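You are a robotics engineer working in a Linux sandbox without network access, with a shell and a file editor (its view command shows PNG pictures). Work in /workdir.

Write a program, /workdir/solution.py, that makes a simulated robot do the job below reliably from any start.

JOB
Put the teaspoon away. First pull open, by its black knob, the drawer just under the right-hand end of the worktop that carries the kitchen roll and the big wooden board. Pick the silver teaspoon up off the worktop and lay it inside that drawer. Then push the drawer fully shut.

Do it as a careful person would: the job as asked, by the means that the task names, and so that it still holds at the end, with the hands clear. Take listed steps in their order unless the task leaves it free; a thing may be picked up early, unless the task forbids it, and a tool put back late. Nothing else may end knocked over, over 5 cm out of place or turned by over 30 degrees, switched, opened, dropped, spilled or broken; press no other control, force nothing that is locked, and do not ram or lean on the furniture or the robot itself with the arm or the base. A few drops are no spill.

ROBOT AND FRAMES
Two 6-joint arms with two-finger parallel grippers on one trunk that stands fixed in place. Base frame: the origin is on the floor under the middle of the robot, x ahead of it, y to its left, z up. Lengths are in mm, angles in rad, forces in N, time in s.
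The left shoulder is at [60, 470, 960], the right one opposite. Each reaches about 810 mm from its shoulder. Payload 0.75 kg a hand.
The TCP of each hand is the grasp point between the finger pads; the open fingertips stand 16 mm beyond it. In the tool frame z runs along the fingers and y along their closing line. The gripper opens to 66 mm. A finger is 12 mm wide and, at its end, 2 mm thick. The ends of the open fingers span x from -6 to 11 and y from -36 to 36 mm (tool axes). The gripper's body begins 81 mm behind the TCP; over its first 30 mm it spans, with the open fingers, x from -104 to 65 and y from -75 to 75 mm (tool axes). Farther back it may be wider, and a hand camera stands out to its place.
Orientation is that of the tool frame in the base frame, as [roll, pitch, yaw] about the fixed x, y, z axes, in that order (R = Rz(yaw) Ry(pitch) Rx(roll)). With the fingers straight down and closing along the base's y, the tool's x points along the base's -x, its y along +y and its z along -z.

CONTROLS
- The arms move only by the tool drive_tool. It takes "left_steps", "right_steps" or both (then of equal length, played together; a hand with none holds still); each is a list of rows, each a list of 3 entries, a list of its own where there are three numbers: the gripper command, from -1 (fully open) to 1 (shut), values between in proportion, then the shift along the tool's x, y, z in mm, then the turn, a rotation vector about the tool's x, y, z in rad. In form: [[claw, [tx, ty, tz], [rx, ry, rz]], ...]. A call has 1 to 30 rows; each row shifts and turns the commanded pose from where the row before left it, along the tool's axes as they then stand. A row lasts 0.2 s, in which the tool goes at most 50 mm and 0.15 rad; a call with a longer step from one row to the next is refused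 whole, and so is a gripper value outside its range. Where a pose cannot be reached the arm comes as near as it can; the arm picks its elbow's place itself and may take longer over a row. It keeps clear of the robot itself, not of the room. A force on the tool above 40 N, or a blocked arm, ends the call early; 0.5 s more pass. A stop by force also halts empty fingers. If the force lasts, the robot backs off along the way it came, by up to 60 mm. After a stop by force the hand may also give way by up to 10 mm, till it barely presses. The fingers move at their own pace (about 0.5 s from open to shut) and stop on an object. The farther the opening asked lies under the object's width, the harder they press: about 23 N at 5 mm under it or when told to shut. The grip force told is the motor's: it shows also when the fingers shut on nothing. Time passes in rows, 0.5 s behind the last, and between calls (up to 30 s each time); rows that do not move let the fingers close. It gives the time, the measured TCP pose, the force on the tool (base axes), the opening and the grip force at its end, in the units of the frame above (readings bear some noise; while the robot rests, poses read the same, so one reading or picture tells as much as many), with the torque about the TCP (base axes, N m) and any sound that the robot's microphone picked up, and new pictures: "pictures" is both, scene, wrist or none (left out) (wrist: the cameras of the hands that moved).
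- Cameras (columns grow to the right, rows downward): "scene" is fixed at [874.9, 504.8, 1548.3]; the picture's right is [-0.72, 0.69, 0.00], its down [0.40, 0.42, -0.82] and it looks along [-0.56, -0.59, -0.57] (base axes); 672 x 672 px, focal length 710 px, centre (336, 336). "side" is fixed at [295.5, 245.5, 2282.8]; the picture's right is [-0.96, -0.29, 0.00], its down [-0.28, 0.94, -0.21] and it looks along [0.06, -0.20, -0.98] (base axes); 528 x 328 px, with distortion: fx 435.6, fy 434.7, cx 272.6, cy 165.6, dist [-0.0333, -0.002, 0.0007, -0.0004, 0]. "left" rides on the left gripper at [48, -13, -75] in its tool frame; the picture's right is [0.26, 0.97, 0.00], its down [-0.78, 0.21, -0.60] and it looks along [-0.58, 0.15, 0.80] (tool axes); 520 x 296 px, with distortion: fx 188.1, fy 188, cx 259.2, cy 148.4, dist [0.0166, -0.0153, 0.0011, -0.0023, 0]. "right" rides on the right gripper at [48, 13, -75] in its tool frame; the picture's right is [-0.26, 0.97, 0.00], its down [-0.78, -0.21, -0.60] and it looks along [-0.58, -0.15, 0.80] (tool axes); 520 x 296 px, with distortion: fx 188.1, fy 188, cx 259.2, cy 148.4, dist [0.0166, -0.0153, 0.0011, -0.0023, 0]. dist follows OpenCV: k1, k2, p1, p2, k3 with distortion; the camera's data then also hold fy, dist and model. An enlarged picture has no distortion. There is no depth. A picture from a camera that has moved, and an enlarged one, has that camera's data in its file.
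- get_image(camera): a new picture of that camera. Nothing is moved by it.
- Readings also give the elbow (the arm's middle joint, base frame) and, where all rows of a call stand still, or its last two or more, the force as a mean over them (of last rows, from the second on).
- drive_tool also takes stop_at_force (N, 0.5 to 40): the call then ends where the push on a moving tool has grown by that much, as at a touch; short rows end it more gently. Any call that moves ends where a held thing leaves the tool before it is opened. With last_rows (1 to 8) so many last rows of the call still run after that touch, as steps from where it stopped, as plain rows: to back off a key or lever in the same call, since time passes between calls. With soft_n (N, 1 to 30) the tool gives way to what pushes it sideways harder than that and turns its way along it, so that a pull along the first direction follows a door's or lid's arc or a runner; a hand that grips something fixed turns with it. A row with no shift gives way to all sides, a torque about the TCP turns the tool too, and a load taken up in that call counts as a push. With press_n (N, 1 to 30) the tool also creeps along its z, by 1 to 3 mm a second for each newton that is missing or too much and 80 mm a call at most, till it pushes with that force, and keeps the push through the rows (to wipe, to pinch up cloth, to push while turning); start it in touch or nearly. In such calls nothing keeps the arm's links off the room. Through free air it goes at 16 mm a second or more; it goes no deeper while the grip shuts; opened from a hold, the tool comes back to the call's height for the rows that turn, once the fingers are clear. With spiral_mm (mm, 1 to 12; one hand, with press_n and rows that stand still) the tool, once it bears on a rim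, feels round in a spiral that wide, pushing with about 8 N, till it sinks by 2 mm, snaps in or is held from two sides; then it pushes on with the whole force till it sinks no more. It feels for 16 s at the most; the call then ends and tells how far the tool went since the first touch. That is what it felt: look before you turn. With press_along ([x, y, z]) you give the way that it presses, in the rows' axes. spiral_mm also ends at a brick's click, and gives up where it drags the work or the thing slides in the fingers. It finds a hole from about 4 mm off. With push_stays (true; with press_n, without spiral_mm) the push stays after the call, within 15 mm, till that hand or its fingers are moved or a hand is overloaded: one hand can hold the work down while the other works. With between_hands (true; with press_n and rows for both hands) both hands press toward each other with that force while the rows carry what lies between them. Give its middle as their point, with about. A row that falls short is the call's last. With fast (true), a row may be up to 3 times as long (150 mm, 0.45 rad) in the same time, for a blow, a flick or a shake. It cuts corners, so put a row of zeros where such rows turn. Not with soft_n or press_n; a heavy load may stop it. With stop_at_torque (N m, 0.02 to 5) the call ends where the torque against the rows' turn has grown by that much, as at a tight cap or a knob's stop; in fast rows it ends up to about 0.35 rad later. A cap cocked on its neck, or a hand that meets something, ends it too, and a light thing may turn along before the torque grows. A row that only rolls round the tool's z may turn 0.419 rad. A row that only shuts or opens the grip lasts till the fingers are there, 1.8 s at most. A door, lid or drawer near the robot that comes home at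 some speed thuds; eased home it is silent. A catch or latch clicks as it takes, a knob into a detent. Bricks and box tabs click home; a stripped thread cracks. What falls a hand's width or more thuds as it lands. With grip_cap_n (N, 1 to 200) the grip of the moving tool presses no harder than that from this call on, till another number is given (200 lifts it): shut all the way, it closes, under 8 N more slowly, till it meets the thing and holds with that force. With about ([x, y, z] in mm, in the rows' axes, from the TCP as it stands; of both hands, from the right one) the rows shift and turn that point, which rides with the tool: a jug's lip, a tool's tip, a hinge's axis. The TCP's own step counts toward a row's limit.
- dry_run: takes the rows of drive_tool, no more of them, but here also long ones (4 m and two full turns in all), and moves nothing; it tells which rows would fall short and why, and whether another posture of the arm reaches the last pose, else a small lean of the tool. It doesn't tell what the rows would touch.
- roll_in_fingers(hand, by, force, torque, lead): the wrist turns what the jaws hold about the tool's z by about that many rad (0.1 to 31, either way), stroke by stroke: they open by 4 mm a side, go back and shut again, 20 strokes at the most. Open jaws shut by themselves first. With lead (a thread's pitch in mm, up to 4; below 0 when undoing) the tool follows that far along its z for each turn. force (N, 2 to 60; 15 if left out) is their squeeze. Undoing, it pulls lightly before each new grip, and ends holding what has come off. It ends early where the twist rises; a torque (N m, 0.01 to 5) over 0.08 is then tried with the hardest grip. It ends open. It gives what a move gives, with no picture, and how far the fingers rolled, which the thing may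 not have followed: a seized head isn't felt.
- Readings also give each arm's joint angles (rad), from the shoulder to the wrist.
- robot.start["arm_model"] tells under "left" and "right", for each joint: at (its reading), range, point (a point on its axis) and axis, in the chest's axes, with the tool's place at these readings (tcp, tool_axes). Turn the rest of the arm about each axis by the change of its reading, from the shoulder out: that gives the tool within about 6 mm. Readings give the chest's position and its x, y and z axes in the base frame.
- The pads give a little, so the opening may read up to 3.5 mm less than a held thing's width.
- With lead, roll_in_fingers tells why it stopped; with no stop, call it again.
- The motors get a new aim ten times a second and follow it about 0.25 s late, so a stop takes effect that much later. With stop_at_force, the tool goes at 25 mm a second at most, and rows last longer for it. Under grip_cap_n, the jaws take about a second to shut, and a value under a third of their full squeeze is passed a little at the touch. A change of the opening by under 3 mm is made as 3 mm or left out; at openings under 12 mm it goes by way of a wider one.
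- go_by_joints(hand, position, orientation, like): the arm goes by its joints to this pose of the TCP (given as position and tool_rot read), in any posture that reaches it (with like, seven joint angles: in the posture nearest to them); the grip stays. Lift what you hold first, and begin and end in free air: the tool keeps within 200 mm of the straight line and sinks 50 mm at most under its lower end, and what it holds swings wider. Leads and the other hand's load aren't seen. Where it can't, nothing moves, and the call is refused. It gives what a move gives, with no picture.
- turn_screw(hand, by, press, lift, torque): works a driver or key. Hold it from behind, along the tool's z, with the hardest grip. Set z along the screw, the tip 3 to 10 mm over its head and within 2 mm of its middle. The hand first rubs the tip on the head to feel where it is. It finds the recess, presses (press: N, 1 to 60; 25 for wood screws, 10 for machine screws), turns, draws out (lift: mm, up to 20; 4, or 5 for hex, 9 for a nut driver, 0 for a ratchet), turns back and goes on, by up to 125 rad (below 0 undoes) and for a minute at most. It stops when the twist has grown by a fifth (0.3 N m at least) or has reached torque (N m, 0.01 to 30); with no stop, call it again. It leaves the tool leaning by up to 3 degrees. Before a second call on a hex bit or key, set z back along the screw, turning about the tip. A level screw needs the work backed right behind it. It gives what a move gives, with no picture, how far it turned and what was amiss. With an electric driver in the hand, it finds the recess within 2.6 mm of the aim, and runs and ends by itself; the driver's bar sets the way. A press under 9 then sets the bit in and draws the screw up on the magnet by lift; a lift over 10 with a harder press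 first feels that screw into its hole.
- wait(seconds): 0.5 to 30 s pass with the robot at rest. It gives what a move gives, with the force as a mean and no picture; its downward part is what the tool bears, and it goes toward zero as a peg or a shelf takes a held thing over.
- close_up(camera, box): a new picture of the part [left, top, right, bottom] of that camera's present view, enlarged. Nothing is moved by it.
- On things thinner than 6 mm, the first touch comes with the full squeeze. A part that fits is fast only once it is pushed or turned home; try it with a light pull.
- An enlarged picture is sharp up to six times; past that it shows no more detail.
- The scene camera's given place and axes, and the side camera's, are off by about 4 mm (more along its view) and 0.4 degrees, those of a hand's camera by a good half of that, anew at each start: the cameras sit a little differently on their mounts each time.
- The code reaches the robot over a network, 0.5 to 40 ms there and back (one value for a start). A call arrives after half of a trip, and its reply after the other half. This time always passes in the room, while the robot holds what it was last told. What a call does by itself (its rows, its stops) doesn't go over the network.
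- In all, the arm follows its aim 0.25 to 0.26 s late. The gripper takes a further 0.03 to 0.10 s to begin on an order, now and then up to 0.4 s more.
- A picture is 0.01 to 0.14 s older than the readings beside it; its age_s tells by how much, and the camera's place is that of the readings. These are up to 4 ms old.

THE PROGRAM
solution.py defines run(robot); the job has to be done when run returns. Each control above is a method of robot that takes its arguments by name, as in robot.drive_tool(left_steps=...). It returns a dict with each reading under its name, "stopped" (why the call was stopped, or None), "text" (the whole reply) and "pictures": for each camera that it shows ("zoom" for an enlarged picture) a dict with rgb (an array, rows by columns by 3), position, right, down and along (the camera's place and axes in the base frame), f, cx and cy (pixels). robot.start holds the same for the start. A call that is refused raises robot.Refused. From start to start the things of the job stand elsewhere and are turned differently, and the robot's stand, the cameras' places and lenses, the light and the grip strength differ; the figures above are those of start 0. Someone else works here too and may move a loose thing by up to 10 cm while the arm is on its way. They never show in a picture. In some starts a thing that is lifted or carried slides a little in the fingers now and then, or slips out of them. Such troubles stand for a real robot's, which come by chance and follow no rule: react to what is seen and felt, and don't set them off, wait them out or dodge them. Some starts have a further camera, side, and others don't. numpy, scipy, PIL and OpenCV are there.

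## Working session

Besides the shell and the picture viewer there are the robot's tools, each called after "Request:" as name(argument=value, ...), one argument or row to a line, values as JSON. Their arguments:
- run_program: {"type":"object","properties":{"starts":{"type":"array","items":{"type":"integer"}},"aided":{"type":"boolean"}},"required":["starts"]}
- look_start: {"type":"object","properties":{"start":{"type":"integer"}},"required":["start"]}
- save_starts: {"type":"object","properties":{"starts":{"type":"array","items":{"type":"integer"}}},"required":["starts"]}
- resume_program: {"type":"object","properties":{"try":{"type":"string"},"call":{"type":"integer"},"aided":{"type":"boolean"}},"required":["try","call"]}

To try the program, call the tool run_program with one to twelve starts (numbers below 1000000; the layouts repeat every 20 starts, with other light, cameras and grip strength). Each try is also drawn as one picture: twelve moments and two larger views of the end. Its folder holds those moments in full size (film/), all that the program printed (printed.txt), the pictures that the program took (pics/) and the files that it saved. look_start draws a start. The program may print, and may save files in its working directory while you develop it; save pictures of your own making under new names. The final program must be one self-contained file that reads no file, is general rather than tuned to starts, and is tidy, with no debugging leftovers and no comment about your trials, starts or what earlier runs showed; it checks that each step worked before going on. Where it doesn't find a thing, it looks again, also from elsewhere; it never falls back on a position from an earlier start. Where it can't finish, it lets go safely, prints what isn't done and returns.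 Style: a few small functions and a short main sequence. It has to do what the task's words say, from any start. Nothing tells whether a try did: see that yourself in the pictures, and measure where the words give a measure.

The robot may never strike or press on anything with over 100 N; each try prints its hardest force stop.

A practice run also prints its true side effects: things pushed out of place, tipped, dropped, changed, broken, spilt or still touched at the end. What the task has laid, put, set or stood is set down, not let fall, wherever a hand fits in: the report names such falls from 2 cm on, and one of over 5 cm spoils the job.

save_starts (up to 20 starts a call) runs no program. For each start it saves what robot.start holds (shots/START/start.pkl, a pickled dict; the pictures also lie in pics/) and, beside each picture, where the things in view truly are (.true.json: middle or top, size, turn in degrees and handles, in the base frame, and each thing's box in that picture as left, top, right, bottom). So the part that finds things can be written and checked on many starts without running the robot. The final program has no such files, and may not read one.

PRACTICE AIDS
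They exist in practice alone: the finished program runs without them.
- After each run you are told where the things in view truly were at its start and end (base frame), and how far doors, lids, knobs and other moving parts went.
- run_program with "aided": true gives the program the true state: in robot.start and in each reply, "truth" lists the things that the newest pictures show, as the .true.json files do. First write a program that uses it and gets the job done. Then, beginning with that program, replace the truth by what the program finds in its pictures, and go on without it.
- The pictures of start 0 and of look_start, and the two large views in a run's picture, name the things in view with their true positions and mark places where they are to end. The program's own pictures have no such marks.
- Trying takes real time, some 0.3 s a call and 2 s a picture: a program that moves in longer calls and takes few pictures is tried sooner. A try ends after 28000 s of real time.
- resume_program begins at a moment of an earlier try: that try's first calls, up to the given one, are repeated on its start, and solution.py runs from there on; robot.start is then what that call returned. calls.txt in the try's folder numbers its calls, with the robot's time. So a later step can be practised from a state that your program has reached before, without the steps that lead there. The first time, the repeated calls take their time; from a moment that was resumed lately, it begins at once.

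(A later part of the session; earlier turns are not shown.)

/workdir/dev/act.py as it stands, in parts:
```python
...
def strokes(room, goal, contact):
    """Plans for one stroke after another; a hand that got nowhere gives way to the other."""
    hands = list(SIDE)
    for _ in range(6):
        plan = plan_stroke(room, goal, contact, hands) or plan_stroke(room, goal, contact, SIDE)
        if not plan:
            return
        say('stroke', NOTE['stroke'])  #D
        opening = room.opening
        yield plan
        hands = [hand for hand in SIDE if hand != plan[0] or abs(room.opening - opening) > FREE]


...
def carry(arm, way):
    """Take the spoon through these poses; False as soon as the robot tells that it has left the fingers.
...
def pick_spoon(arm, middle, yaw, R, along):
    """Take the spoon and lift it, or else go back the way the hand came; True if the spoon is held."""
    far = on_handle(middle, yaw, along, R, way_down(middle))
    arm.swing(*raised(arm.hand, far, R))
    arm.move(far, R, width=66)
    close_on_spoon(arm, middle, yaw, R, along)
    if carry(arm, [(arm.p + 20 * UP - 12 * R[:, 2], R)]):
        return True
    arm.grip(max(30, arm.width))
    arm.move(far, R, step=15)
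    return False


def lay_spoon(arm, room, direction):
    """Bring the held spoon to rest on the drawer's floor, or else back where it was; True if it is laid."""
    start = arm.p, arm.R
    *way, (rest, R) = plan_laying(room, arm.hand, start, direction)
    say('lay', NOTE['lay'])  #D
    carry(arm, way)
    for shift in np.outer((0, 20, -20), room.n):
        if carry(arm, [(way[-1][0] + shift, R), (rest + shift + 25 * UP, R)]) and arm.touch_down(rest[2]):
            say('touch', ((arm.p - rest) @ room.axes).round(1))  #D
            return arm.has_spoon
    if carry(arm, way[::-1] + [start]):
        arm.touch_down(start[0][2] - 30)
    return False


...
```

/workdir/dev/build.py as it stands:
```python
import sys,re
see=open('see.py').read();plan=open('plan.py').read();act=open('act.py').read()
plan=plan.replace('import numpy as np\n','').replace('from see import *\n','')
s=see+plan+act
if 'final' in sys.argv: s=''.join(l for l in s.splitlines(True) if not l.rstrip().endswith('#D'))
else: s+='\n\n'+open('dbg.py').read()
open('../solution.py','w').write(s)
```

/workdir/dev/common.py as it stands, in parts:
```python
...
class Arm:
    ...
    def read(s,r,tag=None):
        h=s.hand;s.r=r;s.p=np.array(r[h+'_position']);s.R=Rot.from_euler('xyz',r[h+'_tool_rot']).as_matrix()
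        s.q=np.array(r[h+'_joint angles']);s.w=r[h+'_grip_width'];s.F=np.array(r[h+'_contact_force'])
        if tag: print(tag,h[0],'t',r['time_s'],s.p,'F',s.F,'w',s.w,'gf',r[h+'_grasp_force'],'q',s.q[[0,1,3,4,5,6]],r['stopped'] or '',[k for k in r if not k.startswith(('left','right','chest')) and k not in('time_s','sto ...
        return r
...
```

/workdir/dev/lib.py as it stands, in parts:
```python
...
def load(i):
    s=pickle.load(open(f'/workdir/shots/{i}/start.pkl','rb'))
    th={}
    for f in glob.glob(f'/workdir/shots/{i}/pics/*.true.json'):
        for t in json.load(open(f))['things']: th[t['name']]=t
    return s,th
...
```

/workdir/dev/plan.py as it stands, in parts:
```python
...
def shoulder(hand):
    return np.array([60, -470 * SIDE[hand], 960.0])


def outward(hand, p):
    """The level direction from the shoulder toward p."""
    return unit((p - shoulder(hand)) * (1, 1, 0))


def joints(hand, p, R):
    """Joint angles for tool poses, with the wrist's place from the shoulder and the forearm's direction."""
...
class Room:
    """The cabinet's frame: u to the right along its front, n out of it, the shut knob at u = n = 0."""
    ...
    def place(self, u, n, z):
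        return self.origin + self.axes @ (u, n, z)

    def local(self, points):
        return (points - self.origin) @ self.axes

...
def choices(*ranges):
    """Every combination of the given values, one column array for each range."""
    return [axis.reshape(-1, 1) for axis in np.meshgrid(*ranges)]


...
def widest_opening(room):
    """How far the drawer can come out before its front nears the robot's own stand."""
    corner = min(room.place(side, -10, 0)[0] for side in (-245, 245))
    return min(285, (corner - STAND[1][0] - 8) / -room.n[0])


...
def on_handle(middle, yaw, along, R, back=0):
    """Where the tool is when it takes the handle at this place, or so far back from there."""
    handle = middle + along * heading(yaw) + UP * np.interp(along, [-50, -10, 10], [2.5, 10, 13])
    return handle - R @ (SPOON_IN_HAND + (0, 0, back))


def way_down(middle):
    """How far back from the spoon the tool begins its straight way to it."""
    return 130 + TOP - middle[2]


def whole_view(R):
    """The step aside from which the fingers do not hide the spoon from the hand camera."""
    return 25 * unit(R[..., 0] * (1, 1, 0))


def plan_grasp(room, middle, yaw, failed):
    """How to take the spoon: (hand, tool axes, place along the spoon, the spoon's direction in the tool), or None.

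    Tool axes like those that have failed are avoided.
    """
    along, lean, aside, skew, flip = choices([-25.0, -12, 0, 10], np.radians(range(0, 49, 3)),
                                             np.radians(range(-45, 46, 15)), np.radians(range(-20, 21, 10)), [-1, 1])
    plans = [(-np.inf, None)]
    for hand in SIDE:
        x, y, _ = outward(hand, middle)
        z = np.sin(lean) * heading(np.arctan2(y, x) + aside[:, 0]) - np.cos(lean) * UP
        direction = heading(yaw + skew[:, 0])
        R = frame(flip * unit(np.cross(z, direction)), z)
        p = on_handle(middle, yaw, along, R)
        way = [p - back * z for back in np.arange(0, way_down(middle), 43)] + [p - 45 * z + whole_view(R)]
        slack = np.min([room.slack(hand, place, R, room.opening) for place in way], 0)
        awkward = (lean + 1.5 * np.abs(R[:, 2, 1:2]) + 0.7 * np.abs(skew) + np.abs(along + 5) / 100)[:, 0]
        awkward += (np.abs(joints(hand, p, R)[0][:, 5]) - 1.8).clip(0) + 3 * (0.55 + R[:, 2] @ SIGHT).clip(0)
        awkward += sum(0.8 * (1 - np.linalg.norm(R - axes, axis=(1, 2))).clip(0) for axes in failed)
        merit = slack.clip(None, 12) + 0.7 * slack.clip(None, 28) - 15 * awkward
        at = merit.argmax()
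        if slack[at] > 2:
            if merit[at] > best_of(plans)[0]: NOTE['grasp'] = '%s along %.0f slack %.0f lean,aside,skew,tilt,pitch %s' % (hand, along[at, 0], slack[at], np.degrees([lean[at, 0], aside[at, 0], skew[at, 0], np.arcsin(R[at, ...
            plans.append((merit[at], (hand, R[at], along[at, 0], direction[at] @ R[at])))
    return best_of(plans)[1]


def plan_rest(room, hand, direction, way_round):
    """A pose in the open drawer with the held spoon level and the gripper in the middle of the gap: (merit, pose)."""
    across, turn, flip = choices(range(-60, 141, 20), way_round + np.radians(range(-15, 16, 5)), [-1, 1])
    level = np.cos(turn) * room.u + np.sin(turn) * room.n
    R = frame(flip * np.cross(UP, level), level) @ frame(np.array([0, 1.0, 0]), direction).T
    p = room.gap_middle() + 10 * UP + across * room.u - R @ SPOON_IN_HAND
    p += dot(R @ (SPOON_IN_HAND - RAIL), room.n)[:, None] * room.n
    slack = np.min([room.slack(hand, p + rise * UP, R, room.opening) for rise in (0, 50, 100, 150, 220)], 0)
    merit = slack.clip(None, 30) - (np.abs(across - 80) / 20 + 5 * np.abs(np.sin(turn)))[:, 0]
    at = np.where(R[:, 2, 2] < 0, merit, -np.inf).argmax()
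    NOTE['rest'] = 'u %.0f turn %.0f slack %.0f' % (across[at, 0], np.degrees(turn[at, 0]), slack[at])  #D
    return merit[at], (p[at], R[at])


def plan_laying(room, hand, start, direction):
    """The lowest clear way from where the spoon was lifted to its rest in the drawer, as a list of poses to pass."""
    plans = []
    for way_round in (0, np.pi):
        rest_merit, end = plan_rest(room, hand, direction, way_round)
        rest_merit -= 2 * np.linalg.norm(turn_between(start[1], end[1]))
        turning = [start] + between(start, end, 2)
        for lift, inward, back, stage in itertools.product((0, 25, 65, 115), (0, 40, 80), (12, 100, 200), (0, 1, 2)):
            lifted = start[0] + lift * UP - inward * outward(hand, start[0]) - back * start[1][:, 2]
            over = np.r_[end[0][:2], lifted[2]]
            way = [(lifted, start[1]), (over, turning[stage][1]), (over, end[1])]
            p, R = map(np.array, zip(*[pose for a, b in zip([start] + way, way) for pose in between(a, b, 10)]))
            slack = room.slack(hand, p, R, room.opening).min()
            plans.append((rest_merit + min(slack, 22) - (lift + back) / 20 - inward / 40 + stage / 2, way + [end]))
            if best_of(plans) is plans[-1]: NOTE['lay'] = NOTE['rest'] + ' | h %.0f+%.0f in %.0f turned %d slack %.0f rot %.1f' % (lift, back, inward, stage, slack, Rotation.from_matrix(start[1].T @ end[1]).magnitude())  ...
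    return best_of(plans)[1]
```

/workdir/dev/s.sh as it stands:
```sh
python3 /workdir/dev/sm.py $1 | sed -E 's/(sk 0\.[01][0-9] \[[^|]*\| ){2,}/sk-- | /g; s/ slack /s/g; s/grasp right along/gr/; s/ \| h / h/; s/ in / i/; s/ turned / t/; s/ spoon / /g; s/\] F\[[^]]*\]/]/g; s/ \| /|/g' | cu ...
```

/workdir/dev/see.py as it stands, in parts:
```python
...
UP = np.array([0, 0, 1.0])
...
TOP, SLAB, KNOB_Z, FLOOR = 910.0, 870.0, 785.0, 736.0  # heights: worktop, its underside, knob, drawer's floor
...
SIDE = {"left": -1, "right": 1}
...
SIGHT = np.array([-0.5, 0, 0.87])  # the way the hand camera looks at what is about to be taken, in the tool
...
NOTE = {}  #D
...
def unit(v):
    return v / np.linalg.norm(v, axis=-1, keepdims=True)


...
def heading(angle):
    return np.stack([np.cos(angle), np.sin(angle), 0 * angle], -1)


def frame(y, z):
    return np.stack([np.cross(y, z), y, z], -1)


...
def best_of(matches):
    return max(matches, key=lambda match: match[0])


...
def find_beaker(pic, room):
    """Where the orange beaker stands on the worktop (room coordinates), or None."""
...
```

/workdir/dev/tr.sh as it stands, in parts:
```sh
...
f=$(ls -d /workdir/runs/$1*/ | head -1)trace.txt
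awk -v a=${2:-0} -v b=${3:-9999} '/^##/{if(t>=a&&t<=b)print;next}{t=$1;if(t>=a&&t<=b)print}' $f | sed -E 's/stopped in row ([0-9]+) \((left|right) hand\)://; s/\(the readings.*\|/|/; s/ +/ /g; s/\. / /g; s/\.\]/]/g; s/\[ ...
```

View /workdir/runs/073_start53/film.png

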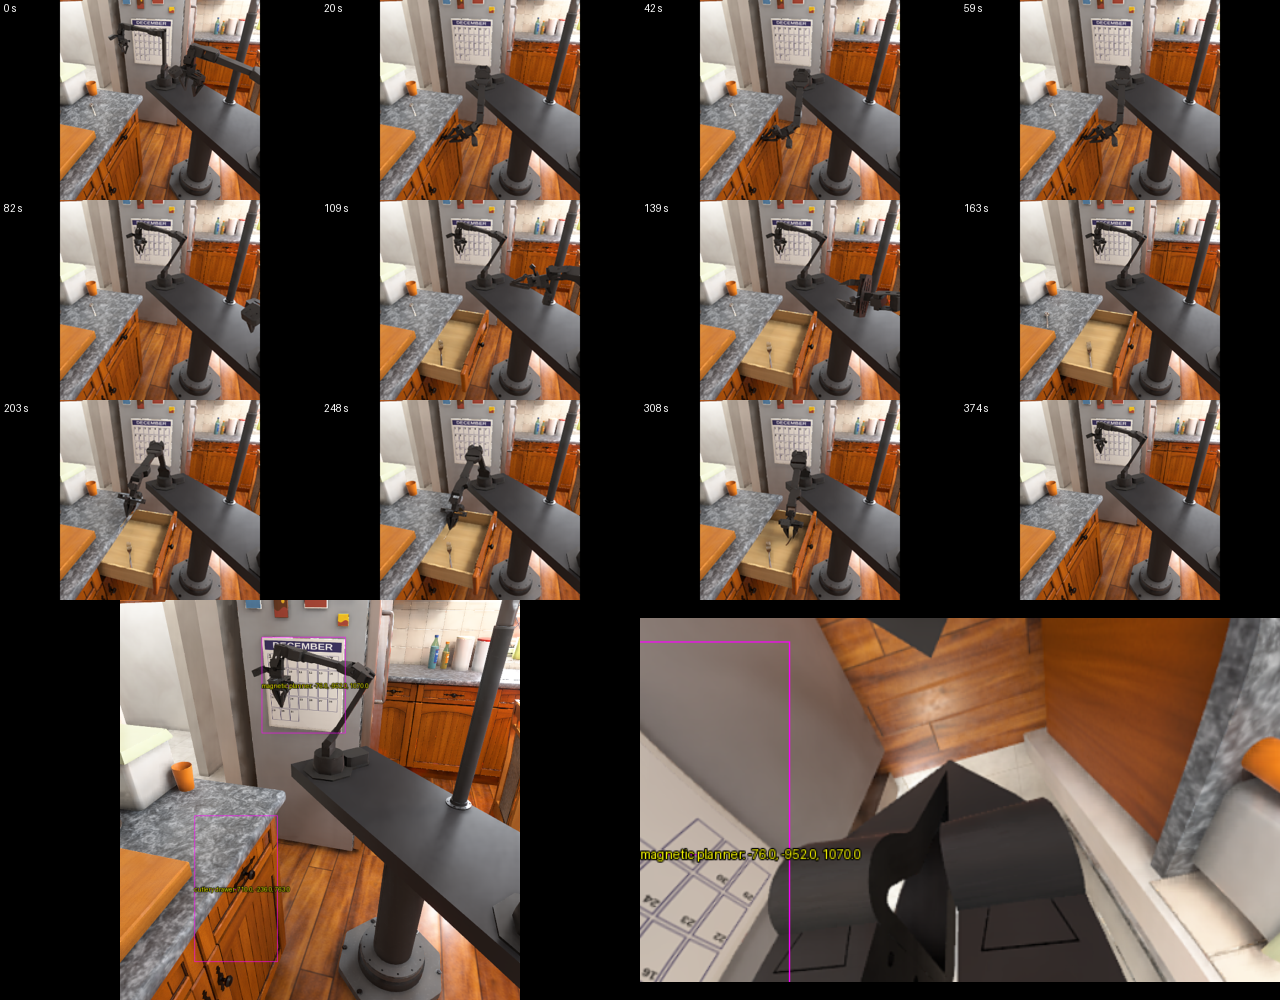

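```bash
cd /workdir/dev && awk '/^## grasp right along 10/{f=1} f' ../runs/073_start53/trace.txt | sed -n 37,75p | sed -E 's/stopped in row ([0-9]+) \((left|right) hand\)://; s/\(the readings.*\|/|/; s/ +/ /g; s/\. / /g; s/\.\]/]/g; s/\[ /[/g; s/\| 275.[0-9] spoon/|/; s/ q\[[^]]*\]//' | cut -c1-130; nproc; free -g | head -2
```

```text
223.6 r [11 29 899] F[2 2 2] w1.8 g33 | [-2 28 890] -144.0 82
224.4 r [11 30 898] F[-2 1 5] w1.8 g33 | [-2 29 889] -145.0 83
225.3 r [12 33 894] F[0 1 5] w1.8 g33 | [-2 32 885] -145.0 84
231.8 r [11 35 891] F[0 2 7] w1.8 g32 | [-2 34 882] -145.0 84
232.5 r [12 36 889] F[3 1 2] w1.8 g32 | [-2 35 881] -145.0 85
233.4 r [16 37 887] F[12 2 -2] w1.8 g33 | [3 37 879] -145.0 85
234.1 r [15 38 889] F[-6 0 3] w1.8 g33 | [1 37 880] -145.0 86
235.0 r [15 39 886] F[-6 0 5] w1.8 g33 | [1 38 878] -146.0 86
241.5 r [13 40 856] F[3 1 8] w1.8 g33 | [-0 39 848] -146.0 86
248.1 r [13 40 856] F[0 1 9] w1.8 g33 | [-0 39 848] -146.0 86
248.8 r [15 41 855] F[-3 0 2] w1.8 g33 | [1 40 847] -145.0 86
249.7 r [17 41 855] F[-1 -1 -1] w1.8 g33 | [3 40 846] -145.0 86
250.4 r [19 42 855] F[2 -1 -4] w1.8 g33 | [5 42 846] -146.0 87
251.3 r [21 44 856] F[-5 -2 -7] w1.8 g33 | [8 43 847] -146.0 88
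253.2 r [10 44 884] F[-5 -2 4] w1.8 g33 STOP the arm was blocked (hand on something outside); the commanded pose is now the | [-4 
254.7 r [2 41 890] F[-8 -1 2] w1.8 g33 STOP the force on the tool passed its limit at 40 N | [-12 43 883] -132.0 83
256.4 r [2 45 886] F[-4 0 6] w1.8 g33 | [-12 46 879] -132.0 83
258.1 r [2 45 886] F[1 1 7] w1.8 g33 | [-12 46 879] -132.0 83
259.0 r [2 58 887] F[6 6 6] w28.7 g0 thud | [-5 143 743] -148.0 2
261.5 r [4 45 948] F[1 -0 -7] w29.7 g0 | [-4 141 743] -148.0 13
263.6 r [30 47 1134] F[-1 1 -8] w29.7 g0 | [-4 141 743] -148.0 13
266.3 r [491 -70 1107] F[-7 -7 7] w29.7 g0 | [-4 141 743] -148.0 13
267.9 r [630 -117 1107] F[-0 1 0] w29.7 g0 | [-4 141 743] -148.0 13
## drawer spoon 0.86 [-8 139] 212.0
## drawer spoon 0.74 [-8 148] 212.0
## grasp right along 0 slack 28 lean,aside,skew,tilt,pitch [15 0 10 2 -15] view -0.71
276.4 r [480 -56 1106] F[-2 -5 0] w29.7 g0 | [-4 141 743] -148.0 13
278.3 r [92 128 1122] F[20 -3 -12] w29.7 g0 | [-4 141 743] -148.0 13
279.7 r [70 133 1047] F[22 -2 -9] w65.5 g0 | [-4 141 743] -148.0 13
284.0 r [37 139 826] F[15 -1 3] w65.5 g0 | [-4 141 743] -148.0 13
## hand spoon 0.85 [5 -7 0] 4.0 tool [-19.5 -9.9 98.4]
285.3 r [32 134 795] F[21 -2 3] w65.5 g0 | [-4 141 743] -148.0 13
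## hand spoon 0.84 [-1 3.5 0 ] 0.0 tool [-24.1 -0.2 67.5]
286.5 r [-6 133 775] F[29 -2 4] w31.5 g0 | [-4 141 743] -148.0 13
289.0 r [-9 133 753] F[26 -3 9] w31.5 g0 | [-4 141 743] -148.0 13
290.7 r [-9 133 753] F[15 -1 8] w31.5 g0 | [-4 141 743] -148.0 13
## down [1.9 0.5 5.1]
291.6 r [-9 132 752] F[9 -1 6] w1.8 g33 | [-4 137 748] -149.0 92
292.4 r [-9 132 752] F[9 0 7] w1.8 g33 | [-4 137 748] -149.0 92
2
               total        used        free      shared  buff/cache   available
Mem:               3           0           3           0           0           3
```

```bash
cd /workdir/dev && python3 - <<'E'
s=open('plan.py').read()
a=s.index('def plan_grasp('); b=s.index('def plan_rest(')
grasp='''def lifted_from(p, R):
    return p + 20 * UP - 12 * R[:, 2], R


def plan_grasp(room, middle, yaw, failed):
    """How to take the spoon: (hand, tool axes, place along the spoon, the spoon's direction in the tool), or None.

    The hand must get into the drawer with it, too. Tool axes like those that have failed are avoided.
    """
    along, lean, aside, skew = choices([-25.0, -12, 0, 10], np.radians(range(0, 49, 3)),
                                       np.radians(range(-45, 46, 15)), np.radians(range(-20, 21, 10)))
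    plans = [(-np.inf, None)]
    for hand, flip in itertools.product(SIDE, (-1, 1)):
        x, y, _ = outward(hand, middle)
        z = np.sin(lean) * heading(np.arctan2(y, x) + aside[:, 0]) - np.cos(lean) * UP
        direction = heading(yaw + skew[:, 0])
        R = frame(flip * unit(np.cross(z, direction)), z)
        p = on_handle(middle, yaw, along, R)
        way = [p - back * z for back in np.arange(0, way_down(middle), 43)] + [p - 45 * z + whole_view(R)]
        slack = np.min([room.slack(hand, place, R, room.opening) for place in way], 0)
        awkward = (lean + 1.5 * np.abs(R[:, 2, 1:2]) + 0.7 * np.abs(skew) + np.abs(along + 5) / 100)[:, 0]
        awkward += (np.abs(joints(hand, p, R)[0][:, 5]) - 1.8).clip(0) + 3 * (0.55 + R[:, 2] @ SIGHT).clip(0)
        awkward += sum(0.8 * (1 - np.linalg.norm(R - axes, axis=(1, 2))).clip(0) for axes in failed)
        merit = slack.clip(None, 12) + 0.7 * slack.clip(None, 28) - 15 * awkward
        at = merit.argmax()
        if slack[at] > 2:
            onward, _ = plan_laying(room, hand, lifted_from(p[at], R[at]), direction[at] @ R[at])
            NOTE.setdefault('all', []).append((hand, flip, round(merit[at]), round(slack[at]), round(onward)))  #D
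            if onward > -5:
                if merit[at] + min(onward, 12) > best_of(plans)[0]: NOTE['grasp'] = '%s along %.0f slack %.0f,%.0f lean,aside,skew,tilt,pitch %s' % (hand, along[at, 0], slack[at], onward, np.degrees([lean[at, 0], aside[at, 0], skew[at, 0], np.arcsin(R[at, 2, 1]), np.arcsin(z[at] @ direction[at])]).round())  #D
                plans.append((merit[at] + min(onward, 12), (hand, R[at], along[at, 0], direction[at] @ R[at])))
    return best_of(plans)[1]


'''
s=s[:a]+s[b:]+'\n\n'+grasp.rstrip('\n')+'\n'
s=s.replace('''    """The lowest clear way from where the spoon was lifted to its rest in the drawer, as a list of poses to pass."""''','''    """The lowest clear way from where the spoon was lifted to its rest in the drawer: (slack, poses to pass)."""''')
s=s.replace('''            plans.append((rest_merit + min(slack, 22) - (lift + back) / 20 - inward / 40 + stage / 2, way + [end]))
''','''            merit = rest_merit + min(slack, 22) - (lift + back) / 20 - inward / 40 + stage / 2
            plans.append((merit, (min(slack, room.slack(hand, *end, room.opening)), way + [end])))
''')
open('plan.py','w').write(s)
s=open('act.py').read()
s=s.replace("*way, (rest, R) = plan_laying(room, arm.hand, start, direction)","*way, (rest, R) = plan_laying(room, arm.hand, start, direction)[1]")
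s=s.replace("if carry(arm, [(arm.p + 20 * UP - 12 * R[:, 2], R)]):","if carry(arm, [lifted_from(arm.p, R)]):")
open('act.py','w').write(s)
E
cat > t42.py <<'E'
from lib import *
import lib,os,sys,time
from plan import *
import see,plan
rng=np.random.default_rng(int(sys.argv[1]))
rooms={}
for i in range(20):
    if i==4: continue
    s,th=load(i);k,n,u=lib.frame(th)
    r=Room(k,n);r.opening=widest_opening(r)-9
    r.beaker=find_beaker(s['pictures']['side'],r)
    sp=th['teaspoon'];m=np.array(sp['centre'],float);m[2]=TOP
    rooms[i]=(r,m,np.radians(sp['yaw']))
cases=[(13,rooms[13][0].place(-51,-188,TOP),np.radians(264))] if sys.argv[1]=='0' else []
for rep in range(int(sys.argv[2])):
    for i,(r,m,yaw) in rooms.items():
        while True:
            q=m+rng.uniform(40,100)*heading(rng.uniform(0,7));y=yaw+rng.normal(0,0.1)
            ends=r.local(np.array([q+70*heading(y),q-70*heading(y)]))
            if (ends[:,0]>-135).all() and (ends[:,1]<8).all() and ends[:,1].min()>-350 and (r.beaker is None or np.linalg.norm(np.linspace(*ends,9)[:,:2]-r.beaker,axis=1).min()>40): break
        cases.append((i,q,y))
for i,q,y in cases:
    r=rooms[i][0];see.NOTE['all']=[];t=time.time()
    p=plan_grasp(r,q,y,[])
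    print(i,r.local(q)[:2].round(),round(np.degrees(y)),'d%.0f'%np.linalg.norm(q-shoulder('right')),'OK' if p else 'NONE',' '.join('%s%+d m%d s%d o%d;'%(h[0],*v) for h,*v in see.NOTE['all']),'%.1fs'%(time.time()-t),flush=True)
E
(OMP_NUM_THREADS=1 python3 t42.py 0 5 > o0.txt 2>&1 &) ; OMP_NUM_THREADS=1 timeout 560 python3 t42.py 1 5 > o1.txt 2>&1; head -5 o0.txt; wc -l o0.txt o1.txt; grep -h NONE o0.txt o1.txt
```

```text
13 [ -51. -188.] 264 d728 OK r-1 m-4 s17 o-84; r+1 m-7 s13 o22; 2.6s
0 [ 24. -79.] 14 d638 OK r-1 m25 s39 o37; r+1 m11 s32 o27; 2.6s
1 [  29. -129.] -113 d651 OK r-1 m14 s26 o25; r+1 m18 s28 o24; 2.6s
2 [  32. -207.] 118 d697 OK r-1 m8 s25 o26; r+1 m8 s27 o31; 2.7s
3 [   3. -230.] -21 d721 OK r-1 m-12 s7 o7; r+1 m-8 s8 o15; 3.0s
   94 o0.txt
   95 o1.txt
  189 total
3 [  46. -240.] -11 d686 NONE  2.0s
9 [-60. -81.] -146 d766 NONE  1.9s
9 [-62. -70.] -143 d765 NONE  2.1s
17 [  90. -215.] -31 d612 NONE  2.1s
17 [  63. -276.] -38 d667 NONE  1.9s
```

```bash
cd /workdir/dev && cat o0.txt o1.txt | python3 -c "
import sys,re
rows=[]
for l in sys.stdin:
    c=[tuple(map(int,m)) for m in re.findall(r'm(-?\d+) s(-?\d+) o(-?\d+)',l)]
    ok=[x for x in c if x[2]>-5]
    if ok:
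        b=max(ok,key=lambda x:x[0]+min(x[2],12)); rows.append((min(b[1:]),l.strip(), max(c)[2]))
rows.sort()
for r in rows[:14]: print(r[1])
print(sum(r[2]<-5 for r in rows),'would have been bad before, of',len(rows))
"; grep -c . o0.txt
```

```text
6 [-113.  -61.] 153 d753 OK r-1 m-27 s3 o21; r+1 m-30 s3 o21; 3.3s
17 [ -63. -218.] -32 d751 OK r-1 m-24 s7 o20; r+1 m-18 s7 o22; 3.3s
17 [ -67. -216.] -21 d754 OK r-1 m-22 s7 o15; r+1 m-16 s7 o22; 3.3s
11 [ 113. -142.] -168 d581 OK r-1 m0 s15 o-85; r+1 m2 s8 o22; 3.5s
3 [   3. -230.] -21 d721 OK r-1 m-12 s7 o7; r+1 m-8 s8 o15; 3.0s
9 [-56. -52.] -143 d755 OK r-1 m-25 s8 o20; r+1 m-19 s8 o11; 3.2s
9 [ -32. -100.] -144 d745 OK r-1 m-17 s13 o23; r+1 m-11 s13 o11; 3.2s
9 [-43. -82.] -136 d750 OK r-1 m-18 s11 o19; r+1 m-14 s12 o11; 3.4s
3 [  -3. -228.] -10 d726 OK r-1 m-10 s11 o15; r+1 m-7 s12 o19; 3.3s
6 [-21. -82.] 161 d668 OK r-1 m17 s32 o12; r+1 m16 s30 o27; 3.3s
13 [ -51. -188.] 264 d728 OK r-1 m-4 s17 o-84; r+1 m-7 s13 o22; 2.6s
17 [ -39. -210.] -21 d726 OK r-1 m-6 s13 o19; r+1 m-7 s10 o20; 3.3s
17 [  77. -190.] -30 d612 OK r-1 m1 s14 o22; r+1 m0 s12 o22; 3.3s
3 [  37. -217.] -14 d685 OK r-1 m-2 s15 o23; r+1 m3 s14 o19; 3.1s
8 would have been bad before, of 186
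96
```

```bash
cd /workdir/dev && python3 build.py && python3 -c "import ast;ast.parse(open('../solution.py').read())"; awk 'length>120 && !/#D$/' see.py plan.py act.py
```

```text
(no output)
```

Request:
run_program(
  starts=[211],
  aided=true,
)

```text
start 211: the program ran to its end; ended at 187 s after 100 calls; force stops 0; side effects: none; picture: runs/074_start211/film.png
truly, at the start (base frame, mm): cutlery drawer middle [745.0, -272.0, 763.0], slid to 0.0 (shut 0.0, open 410.0); teaspoon middle [576.0, -240.0, 917.0], turned -165.0 degrees; magnetic planner middle [-40.0, -988.0, 1070.0], turned 135.0 degrees
truly, at the end (base frame, mm): cutlery drawer middle [745.0, -272.0, 763.0], slid to 0.0 (shut 0.0, open 410.0); teaspoon middle [656.0, -277.0, 743.0], turned -134.0 degrees; far1 drawer top [796.0, -322.0, 736.0], turned -135.0 degrees; magnetic planner middle [-40.0, -988.0, 1070.0], turned 135.0 degrees
truly, parts that move: cutlery drawer slides from 0 (shut) to 410 (open) mm: 0 at the start, 0 to 278.1 on the way, 0 at the end; cereal cupboard door turns from 0 (shut) to 100 (open) degrees: 0 at the start, 0 to 0 on the way, 0 at the end
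```

Request:
run_program(
  starts=[212,213,214,215,216,217,218,219,223,229,226,237],
  aided=true,
)

```text
start 212: the program ran to its end; ended at 174 s after 95 calls; force stops 1, the hardest at 40 N; side effects: none; picture: runs/075_start212/film.png
truly, at the start (base frame, mm): cutlery drawer middle [675.0, -272.0, 763.0], slid to 0.0 (shut 0.0, open 410.0); teaspoon middle [622.0, -209.0, 917.0], turned -39.0 degrees; toddler beaker middle [467.0, -368.0, 953.0], turned -135.0 degrees
truly, at the end (base frame, mm): cutlery drawer middle [675.0, -271.0, 763.0], slid to 0.1 (shut 0.0, open 410.0); teaspoon middle [575.0, -258.0, 743.0], turned 47.0 degrees; toddler beaker middle [467.0, -368.0, 953.0], turned -135.0 degrees
truly, parts that move: cutlery drawer slides from 0 (shut) to 410 (open) mm: 0 at the start, 0 to 247.6 on the way, 0.1 at the end; cereal cupboard door turns from 0 (shut) to 100 (open) degrees: 0 at the start, 0 to 0 on the way, 0 at the end; utensil drawer slides from 0 (shut) to 410 (open) mm: 0 at the start, 0 to 0 on the way, 0 at the end

start 213: the program ran to its end; ended at 160 s after 84 calls; force stops 0; side effects: none; picture: runs/075_start213/film.png
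truly, at the start (base frame, mm): cutlery drawer middle [710.0, -236.0, 763.0], slid to 0.0 (shut 0.0, open 410.0); teaspoon middle [679.0, -269.0, 917.0], turned -90.0 degrees; magnetic planner middle [-76.0, -952.0, 1070.0], turned 135.0 degrees
truly, at the end (base frame, mm): cutlery drawer middle [710.0, -236.0, 763.0], slid to 0.0 (shut 0.0, open 410.0); teaspoon middle [617.0, -239.0, 743.0], turned -138.0 degrees; far1 drawer top [761.0, -287.0, 736.0], turned -135.0 degrees; magnetic planner middle [-76.0, -952.0, 1070.0], turned 135.0 degrees
truly, parts that move: cutlery drawer slides from 0 (shut) to 410 (open) mm: 0 at the start, 0 to 278.1 on the way, 0 at the end; cereal cupboard door turns from 0 (shut) to 100 (open) degrees: 0 at the start, 0 to 0 on the way, 0 at the end; utensil drawer slides from 0 (shut) to 410 (open) mm: 0 at the start, 0 to 0 on the way, 0 at the end

start 214: the program ran to its end; ended at 211 s after 127 calls; force stops 5, the hardest at 41 N; side effects: none; picture: runs/075_start214/film.png
truly, at the start (base frame, mm): cutlery drawer middle [710.0, -307.0, 763.0], slid to 0.0 (shut 0.0, open 410.0); teaspoon middle [659.0, -270.0, 917.0], turned -102.0 degrees; toddler beaker middle [517.0, -418.0, 953.0], turned -135.0 degrees
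truly, at the end (base frame, mm): cutlery drawer middle [710.0, -307.0, 763.0], slid to 0.0 (shut 0.0, open 410.0); teaspoon middle [642.0, -259.0, 743.0], turned -142.0 degrees; toddler beaker middle [517.0, -418.0, 953.0], turned -135.0 degrees
truly, parts that move: cutlery drawer slides from 0 (shut) to 410 (open) mm: 0 at the start, 0 to 276.5 on the way, 0 at the end; cereal cupboard door turns from 0 (shut) to 100 (open) degrees: 0 at the start, 0 to 0 on the way, 0 at the end

start 215: the program ran to its end; ended at 187 s after 100 calls; force stops 0; side effects: none; picture: runs/075_start215/film.png
truly, at the start (base frame, mm): cutlery drawer middle [710.0, -307.0, 763.0], slid to 0.0 (shut 0.0, open 410.0); teaspoon middle [617.0, -185.0, 917.0], turned 139.0 degrees; toddler beaker middle [570.0, -420.0, 953.0], turned -135.0 degrees
truly, at the end (base frame, mm): cutlery drawer middle [710.0, -307.0, 763.0], slid to 0.0 (shut 0.0, open 410.0); teaspoon middle [627.0, -333.0, 743.0], turned -122.0 degrees
truly, parts that move: cutlery drawer slides from 0 (shut) to 410 (open) mm: 0 at the start, 0 to 274.8 on the way, 0 at the end; cereal cupboard door turns from 0 (shut) to 100 (open) degrees: 0 at the start, 0 to 0 on the way, 0 at the end

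start 216: the program ran to its end; ended at 241 s after 130 calls; force stops 1, the hardest at 43 N; side effects: none; picture: runs/075_start216/film.png
truly, at the start (base frame, mm): cutlery drawer middle [675.0, -272.0, 763.0], slid to 0.0 (shut 0.0, open 410.0); teaspoon middle [540.0, -194.0, 917.0], turned -80.0 degrees; toddler beaker middle [579.0, -480.0, 953.0], turned -135.0 degrees
truly, at the end (base frame, mm): cutlery drawer middle [675.0, -271.0, 763.0], slid to 0.0 (shut 0.0, open 410.0); teaspoon middle [557.0, -269.0, 743.0], turned -136.0 degrees; toddler beaker middle [579.0, -480.0, 953.0], turned -135.0 degrees
truly, parts that move: cutlery drawer slides from 0 (shut) to 410 (open) mm: 0 at the start, 0 to 240.9 on the way, 0 at the end; cereal cupboard door turns from 0 (shut) to 100 (open) degrees: 0 at the start, 0 to 0 on the way, 0 at the end

start 217: the program ran to its end; ended at 182 s after 104 calls; force stops 1, the hardest at 50 N; side effects: none; picture: runs/075_start217/film.png
truly, at the start (base frame, mm): cutlery drawer middle [710.0, -236.0, 763.0], slid to 0.0 (shut 0.0, open 410.0); teaspoon middle [672.0, -230.0, 917.0], turned -31.0 degrees; magnetic planner middle [-76.0, -952.0, 1070.0], turned 135.0 degrees
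truly, at the end (base frame, mm): cutlery drawer middle [710.0, -236.0, 763.0], slid to -0.0 (shut 0.0, open 410.0); teaspoon middle [684.0, -215.0, 743.0], turned 15.0 degrees; magnetic planner middle [-76.0, -952.0, 1070.0], turned 135.0 degrees
truly, parts that move: cutlery drawer slides from 0 (shut) to 410 (open) mm: 0 at the start, 0 to 277.2 on the way, -0 at the end; cereal cupboard door turns from 0 (shut) to 100 (open) degrees: 0 at the start, 0 to 0 on the way, 0 at the end

start 218: the program ran to its end; ended at 206 s after 110 calls; force stops 0; side effects: none; picture: runs/075_start218/film.png
truly, at the start (base frame, mm): cutlery drawer middle [710.0, -378.0, 763.0], slid to 0.0 (shut 0.0, open 410.0); teaspoon middle [598.0, -494.0, 917.0], turned 37.0 degrees; toddler beaker middle [637.0, -609.0, 953.0], turned -135.0 degrees
truly, at the end (base frame, mm): cutlery drawer middle [710.0, -378.0, 763.0], slid to 0.0 (shut 0.0, open 410.0); teaspoon middle [606.0, -384.0, 743.0], turned 67.0 degrees
truly, parts that move: cutlery drawer slides from 0 (shut) to 410 (open) mm: 0 at the start, 0 to 276.8 on the way, 0 at the end; cereal cupboard door turns from 0 (shut) to 100 (open) degrees: 0 at the start, 0 to 0 on the way, 0 at the end

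start 219: the program ran to its end; ended at 178 s after 94 calls; force stops 0; side effects: none; picture: runs/075_start219/film.png
truly, at the start (base frame, mm): cutlery drawer middle [710.0, -236.0, 763.0], slid to 0.0 (shut 0.0, open 410.0); teaspoon middle [598.0, -81.0, 917.0], turned 28.0 degrees
truly, at the end (base frame, mm): cutlery drawer middle [710.0, -236.0, 763.0], slid to 0.0 (shut 0.0, open 410.0); teaspoon middle [610.0, -251.0, 743.0], turned 47.0 degrees
truly, parts that move: cutlery drawer slides from 0 (shut) to 410 (open) mm: 0 at the start, 0 to 280.1 on the way, 0 at the end; cereal cupboard door turns from 0 (shut) to 100 (open) degrees: 0 at the start, 0 to 0 on the way, 0 at the end

start 223: the program ran to its end; ended at 167 s after 89 calls; force stops 1, the hardest at 40 N; side effects: none; picture: runs/075_start223/film.png
truly, at the start (base frame, mm): cutlery drawer middle [710.0, -165.0, 763.0], slid to 0.0 (shut 0.0, open 410.0); teaspoon middle [628.0, -199.0, 917.0], turned -14.0 degrees; magnetic planner middle [-75.0, -882.0, 1070.0], turned 135.0 degrees
truly, at the end (base frame, mm): cutlery drawer middle [710.0, -165.0, 763.0], slid to 0.0 (shut 0.0, open 410.0); teaspoon middle [627.0, -159.0, 743.0], turned 46.0 degrees; magnetic planner middle [-75.0, -882.0, 1070.0], turned 135.0 degrees
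truly, parts that move: cutlery drawer slides from 0 (shut) to 410 (open) mm: 0 at the start, 0 to 276.1 on the way, 0 at the end; cereal cupboard door turns from 0 (shut) to 100 (open) degrees: 0 at the start, 0 to 0 on the way, 0 at the end; utensil drawer slides from 0 (shut) to 410 (open) mm: 0 at the start, 0 to 0 on the way, 0 at the end

start 229: the program ran to its end; ended at 195 s after 107 calls; force stops 1, the hardest at 40 N; side effects: none; picture: runs/075_start229/film.png
truly, at the start (base frame, mm): cutlery drawer middle [781.0, -236.0, 763.0], slid to 0.0 (shut 0.0, open 410.0); teaspoon middle [647.0, -107.0, 917.0], turned -140.0 degrees; magnetic planner middle [-5.0, -952.0, 1070.0], turned 135.0 degrees; toddler beaker middle [595.0, -395.0, 953.0], turned -135.0 degrees
truly, at the end (base frame, mm): cutlery drawer middle [781.0, -236.0, 763.0], slid to 0.1 (shut 0.0, open 410.0); teaspoon middle [698.0, -239.0, 743.0], turned -132.0 degrees; far1 drawer top [832.0, -287.0, 736.0], turned -135.0 degrees; magnetic planner middle [-5.0, -952.0, 1070.0], turned 135.0 degrees
truly, parts that move: cutlery drawer slides from 0 (shut) to 410 (open) mm: 0 at the start, 0 to 281.1 on the way, 0.1 at the end; cereal cupboard door turns from 0 (shut) to 100 (open) degrees: 0 at the start, 0 to 0 on the way, 0 at the end

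start 226: the program ran to its end; ended at 191 s after 101 calls; force stops 1, the hardest at 50 N; side effects: none; picture: runs/075_start226/film.png
truly, at the start (base frame, mm): cutlery drawer middle [710.0, -236.0, 763.0], slid to 0.0 (shut 0.0, open 410.0); teaspoon middle [607.0, -93.0, 917.0], turned 160.0 degrees
truly, at the end (base frame, mm): cutlery drawer middle [710.0, -236.0, 763.0], slid to 0.0 (shut 0.0, open 410.0); teaspoon middle [638.0, -203.0, 743.0], turned -139.0 degrees; magnetic planner middle [-76.0, -952.0, 1070.0], turned 135.0 degrees
truly, parts that move: cutlery drawer slides from 0 (shut) to 410 (open) mm: 0 at the start, 0 to 276.3 on the way, 0 at the end; cereal cupboard door turns from 0 (shut) to 100 (open) degrees: 0 at the start, 0 to 0 on the way, 0 at the end

start 237: the program ran to its end; ended at 186 s after 98 calls; force stops 1, the hardest at 40 N; side effects: none; picture: runs/075_start237/film.png
truly, at the start (base frame, mm): cutlery drawer middle [710.0, -236.0, 763.0], slid to 0.0 (shut 0.0, open 410.0); teaspoon middle [673.0, -230.0, 917.0], turned -31.0 degrees; magnetic planner middle [-75.0, -952.0, 1070.0], turned 135.0 degrees
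truly, at the end (base frame, mm): cutlery drawer middle [710.0, -236.0, 763.0], slid to 0.0 (shut 0.0, open 410.0); teaspoon middle [682.0, -213.0, 743.0], turned 30.0 degrees; magnetic planner middle [-75.0, -952.0, 1070.0], turned 135.0 degrees
truly, parts that move: cutlery drawer slides from 0 (shut) to 410 (open) mm: 0 at the start, 0 to 277.4 on the way, 0 at the end; cereal cupboard door turns from 0 (shut) to 100 (open) degrees: 0 at the start, 0 to 0 on the way, 0 at the end
```

```bash
cd /workdir/dev && ./s.sh 075 1500 | sed -E 's/\|hk [0-9 ]*//g; s/camera scene \[[^]]*\]\|//; s/\|drawer [^|]*//g; s/\|w[0-9.]+ \[[^]]*\]//g; s/ view [-0-9.]*//' | grep -E "start21[24678]|start229|start237"; cat ../runs/075*/printed.txt
```

```text
075_start212 sk 0.48 [4.4 -2/0.0|right 0->143s18 [-27 21]|lean -0.20 2.2/1.7|!F 40 N|tug 0 28.1/27.6|follow 55.3/55.0|pull 143.0/142.9|sk 0.65 [0.8 142.9/143.1|left 143->258s28 [33 12]|pull 251.1/247.1|sk 0.51 [1.7 246.3/247.5|scene 0.63 [-10 -131] 324.0|gr 0s33,28 [24 -30 0 13 20]|hs 0.75 [-11.5 -17.5 0 ] -6.0 |hs 0.68 [-1 0.5 0 ] 0.0 |down [1.4 -2.4 8.6] w31.9 [ 4 -139 917.] -39.0 0|lay u 80 turn 180s28 h0+12 i0 t2s52 rot 1.4|touch [-1.3 -0.9 3.8] w5.2 [ 71 114 743.] 47.0 9|left 246->0s16 [3 18]|home 15 True/0.1|sk 0.48 [0 0/0.1 
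075_start214 sk 0.28 [1.6 -1.7/0.0|right 0->190s18 [-27 21]|lean -0.20 2.5/1.8|!F 40 N|tug 0 8.5/3.7|!F 40 N|follow 5.2/0.8|lean -0.20 2.4/1.5|!F 41 N|tug 1 20.9/17.5|!F 40 N|follow 4.3/0.8|lean -0.20 2.3/1.7|!F 40 N|tug 1 40.4/39.6|follow 48.5/47.9|pull 191.2/190.8|sk 0.45 [0.7 190.6/190.8|left 191->285s26 [33 12]|pull 278.5/276.0|sk--|scene 0.81 [12 -155] 260.0|gr 0s28,24 [33 45 0 11 -31]|hs 0.75 [-8.5 -5.5 0 ] 0.0 |hs 0.78 [0.5 3.5 0 ] 0.0 |down [-0.9 -2.7 5.4] w32.4 [ 20 -149 917.] -102.0 0|lay u 20 turn -15s37 h0+12 i0 t1s22 rot 0.4|touch [-0.4 -0.7 3.8] w2.0 [ 23 143 746.] -132.0 88|left 278->62s22 [3 18]|sk 0.59 [0.3 60/60.5|right 60->0s21 [-24 21]|home 15 True/0.0|sk 0.28 [0 0/0.0 
075_start216 sk 0.50 [-1.5 0.3/0.0|right 0->138s21 [-24 21]|lean -0.20 4.7/2.6|!F 43 N|tug 0 58.2/61.2|follow 100.4/103.8|pull 134.4/132.0|sk 0.58 [0.2 133.1/132.0|left 133->249s22 [33 12]|pull 242.7/239.1|sk 0.33 [0.5 240.9/239.3|scene 0.78 [40 -64] 280.0|gr 0s31,25 [9 30 0 -6 -7]|hs 0.68 [-2.5 -1 0 ] 2.0 |hs 0.67 [0.5 -1 0 ] 0.0 |down [1.3 4.6 7.7] w32.3 [ 35 -62 917.] -80.0 0|lay u 80 turn 0s25 h0+12 i0 t2s64 rot 1.0|touch [-0.3 -1 2 ] w4.6 [ 76 115 743.] -135.0 0|left 241->80s29 [27 12]|sk 0.56 [-0.1 81.7/81.2|left 82->64s23 [27 9]|sk 0.53 [0.3 62.7/62.8|right 63->56s20 [-24 36]|sk 0.53 [0.2 63.1/62.8|left 63->56s31 [24 12]|sk 0.51 [0.3 55.2/55.3|right 55->0s18 [0 33]|home 15 True/0.0|sk 0.48 [0 0/0.0 
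075_start217 sk 0.49 [5.5 0.5/0.0|right 0->127s20 [-39 18]|lean -0.18 1.9/1.5|!F 50 N|tug 0 24.2/22.8|follow 51.0/49.6|pull 126.6/126.2|sk 0.53 [0.2 125.3/126.5|left 125->285s24 [33 12]|pull 278.9/277.0|sk--|scene 0.75 [21 -181] 328.0|gr -25s14,21 [42 -45 0 -8 41]|hs 0.82 [5 -4 0] 0.0 |hs 0.85 [-1 0.5 0 ] 2.0 |down [-4.7 5.3 9.5] w32.3 [ 25 -183 917.] -31.0 0|lay u 20 turn 190s21 h0+12 i0 t2s21 rot 1.2|touch [-0.9 2.7 -0.1] w2.0 [ 3 110 747.] 25.0 86|left 279->62s22 [24 15]|sk 0.49 [0.3 65.3/65.8|right 65->0s21 [-24 21]|home 15 True/-0.0|sk 0.48 [-0 0/-0.0 
075_start218 sk 0.43 [0.3 1.9/0.0|right 0->222s20 [-15 21]|lean -0.20 10.9/10.6|tug 0 44.1/40.3|pull 218.6/215.2|sk 0.44 [0 215/215.2|left 215->285s34 [33 9]|pull 277.7/275.0|sk 0.42 [0.1 276.8/276.1|scene 0.71 [160 -219] 36.0|gr 0s29,43 [9 -30 -10 -8 5]|hs 0.79 [-13 -7 0] -2.0 |hs 0.76 [2 0.5 0 ] 0.0 |down [4 1.9 7 ] w31.6 [ 171 -215 917.] 37.0 0|lay u 80 turn 180s43 h0+12 i0 t2s46 rot 0.4|touch [1.8 -0 0.9] w0.6 [ 83 130 750.] 55.0 89|left 277->123s21 [15 15]|sk 0.46 [0.7 133.2/133.3|right 133->59s20 [-24 36]|sk 0.45 [-0 66.9/67.1|right 67->0s21 [-24 21]|home 15 True/-0.0|sk 0.43 [0 -0/0.0 
075_start229 sk 0.48 [3.5 1/0.0|right 0->95s12 [-42 21]|!the held thing left the tool; the commanded pose is now the|lean -0.06 39.7/0.2|lean -0.05 2.0/1.5|!F 40 N|tug 1 24.5/23.1|follow 44.1/55.4|pull 94.1/104.8|sk 0.49 [0 104.1/105.0|left 104->285s29 [24 12]|pull 279.6/279.2|sk 0.42 [0.7 279.1/279.6|scene 0.83 [3 -28] 220.0|gr 10s25,24 [33 0 0 -5 -33]|hs 0.58 [-8.5 -7 0 ] 0.0 |hs 0.44 [-1 -1 0] -2.0 |down [2.3 -0.3 3.6] w31.5 [ 6 -26 917.] -140.0 0|lay u 80 turn 0s36 h0+12 i0 t2s35 rot 0.1|touch [-0.9 -0.7 0.7] w4.2 [ 65 132 743.] -132.0 10|left 279->93s20 [15 24]|sk 0.49 [0.2 91/91.7|right 91->0s20 [-33 18]|home 15 True/0.1|sk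 0.48 [0 0/0.1 
075_start237 sk 0.38 [-1.4 2.4/0.0|right 0->127s20 [-39 18]|lean -0.20 3.5/2.5|!F 40 N|tug 0 55.7/56.6|follow 98.9/99.6|pull 125.5/125.4|sk 0.45 [-1 125.6/125.4|left 126->285s24 [33 12]|pull 278.4/277.3|sk 0.49 [-1.3 277.8/277.4|scene 0.63 [24 -186] 328.0|gr -25s12,21 [42 -45 0 -7 41]|hs 0.85 [5 2 0] 0.0 |hs 0.86 [-2.5 0.5 0 ] 0.0 |down [-5.8 5.3 8.1] w32.7 [ 22 -183 917.] -31.0 0|lay u 20 turn 190s21 h0+12 i0 t2s22 rot 1.2|touch [-0.8 -1.1 1.2] w5.4 [ 2 107 744.] 30.0 24|left 278->62s22 [24 15]|sk 0.42 [-0.4 66.3/66.3|right 66->0s21 [-24 21]|home 15 True/-0.0|sk 0.38 [0 0/0.0 
```

```bash
cd /workdir/dev && sed -i 's/    for _ in range(6):\n        plan = plan_stroke/X/' act.py && python3 - <<'E'
s=open('act.py').read()
s=s.replace("    for _ in range(6):\n        plan = plan_stroke","    for _ in range(9):\n        plan = plan_stroke")
open('act.py','w').write(s)
E
mkdir -p v5 && cp see.py plan.py act.py v5/ && python3 build.py final && cd .. && wc solution.py && awk 'length>120' solution.py; grep -nE "NOTE|CAMS|FIXED|FLIP|BEFORE|say\(|keep\(|trace\(|truth|pickle|open\(|#D" solution.py; python3 - <<'E'
import ast,builtins,sys
src=open('/workdir/solution.py').read();t=ast.parse(src)
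names={n.id for n in ast.walk(t) if isinstance(n,ast.Name) and isinstance(n.ctx,ast.Load)}
stored={n.id for n in ast.walk(t) if isinstance(n,ast.Name) and isinstance(n.ctx,ast.Store)}|{n.name for n in ast.walk(t) if isinstance(n,(ast.FunctionDef,ast.ClassDef))}|{a.arg for n in ast.walk(t) if isinstance(n,ast.arguments) for a in n.args+[x for x in (n.vararg,n.kwarg) if x]}
print('undefined',names-stored-set(dir(builtins)))
attrs={n.attr for n in ast.walk(t) if isinstance(n,ast.Attribute)}
print('unused',[n.name for n in ast.walk(t) if isinstance(n,ast.FunctionDef) and n.name not in names|attrs], stored-names-attrs)
L=sorted(((n.end_lineno-n.lineno+1,n.name) for n in ast.walk(t) if isinstance(n,ast.FunctionDef)),reverse=True);print(len(L),L[:8])
sys.path.insert(0,'/workdir');import solution
E
```

```text
  993  6096 45380 solution.py
undefined {'reason', 'Rotation', 'itertools', 'np', 'cv2'}
unused ['run', '__init__', '__init__'] {'_', '__init__', 'run'}
103 [(29, 'stow_spoon'), (26, 'plan_grasp'), (26, 'find_knob'), (24, 'pull'), (24, 'plan_stroke'), (24, 'find_spoon'), (18, 'take_knob'), (18, 'joints')]
```

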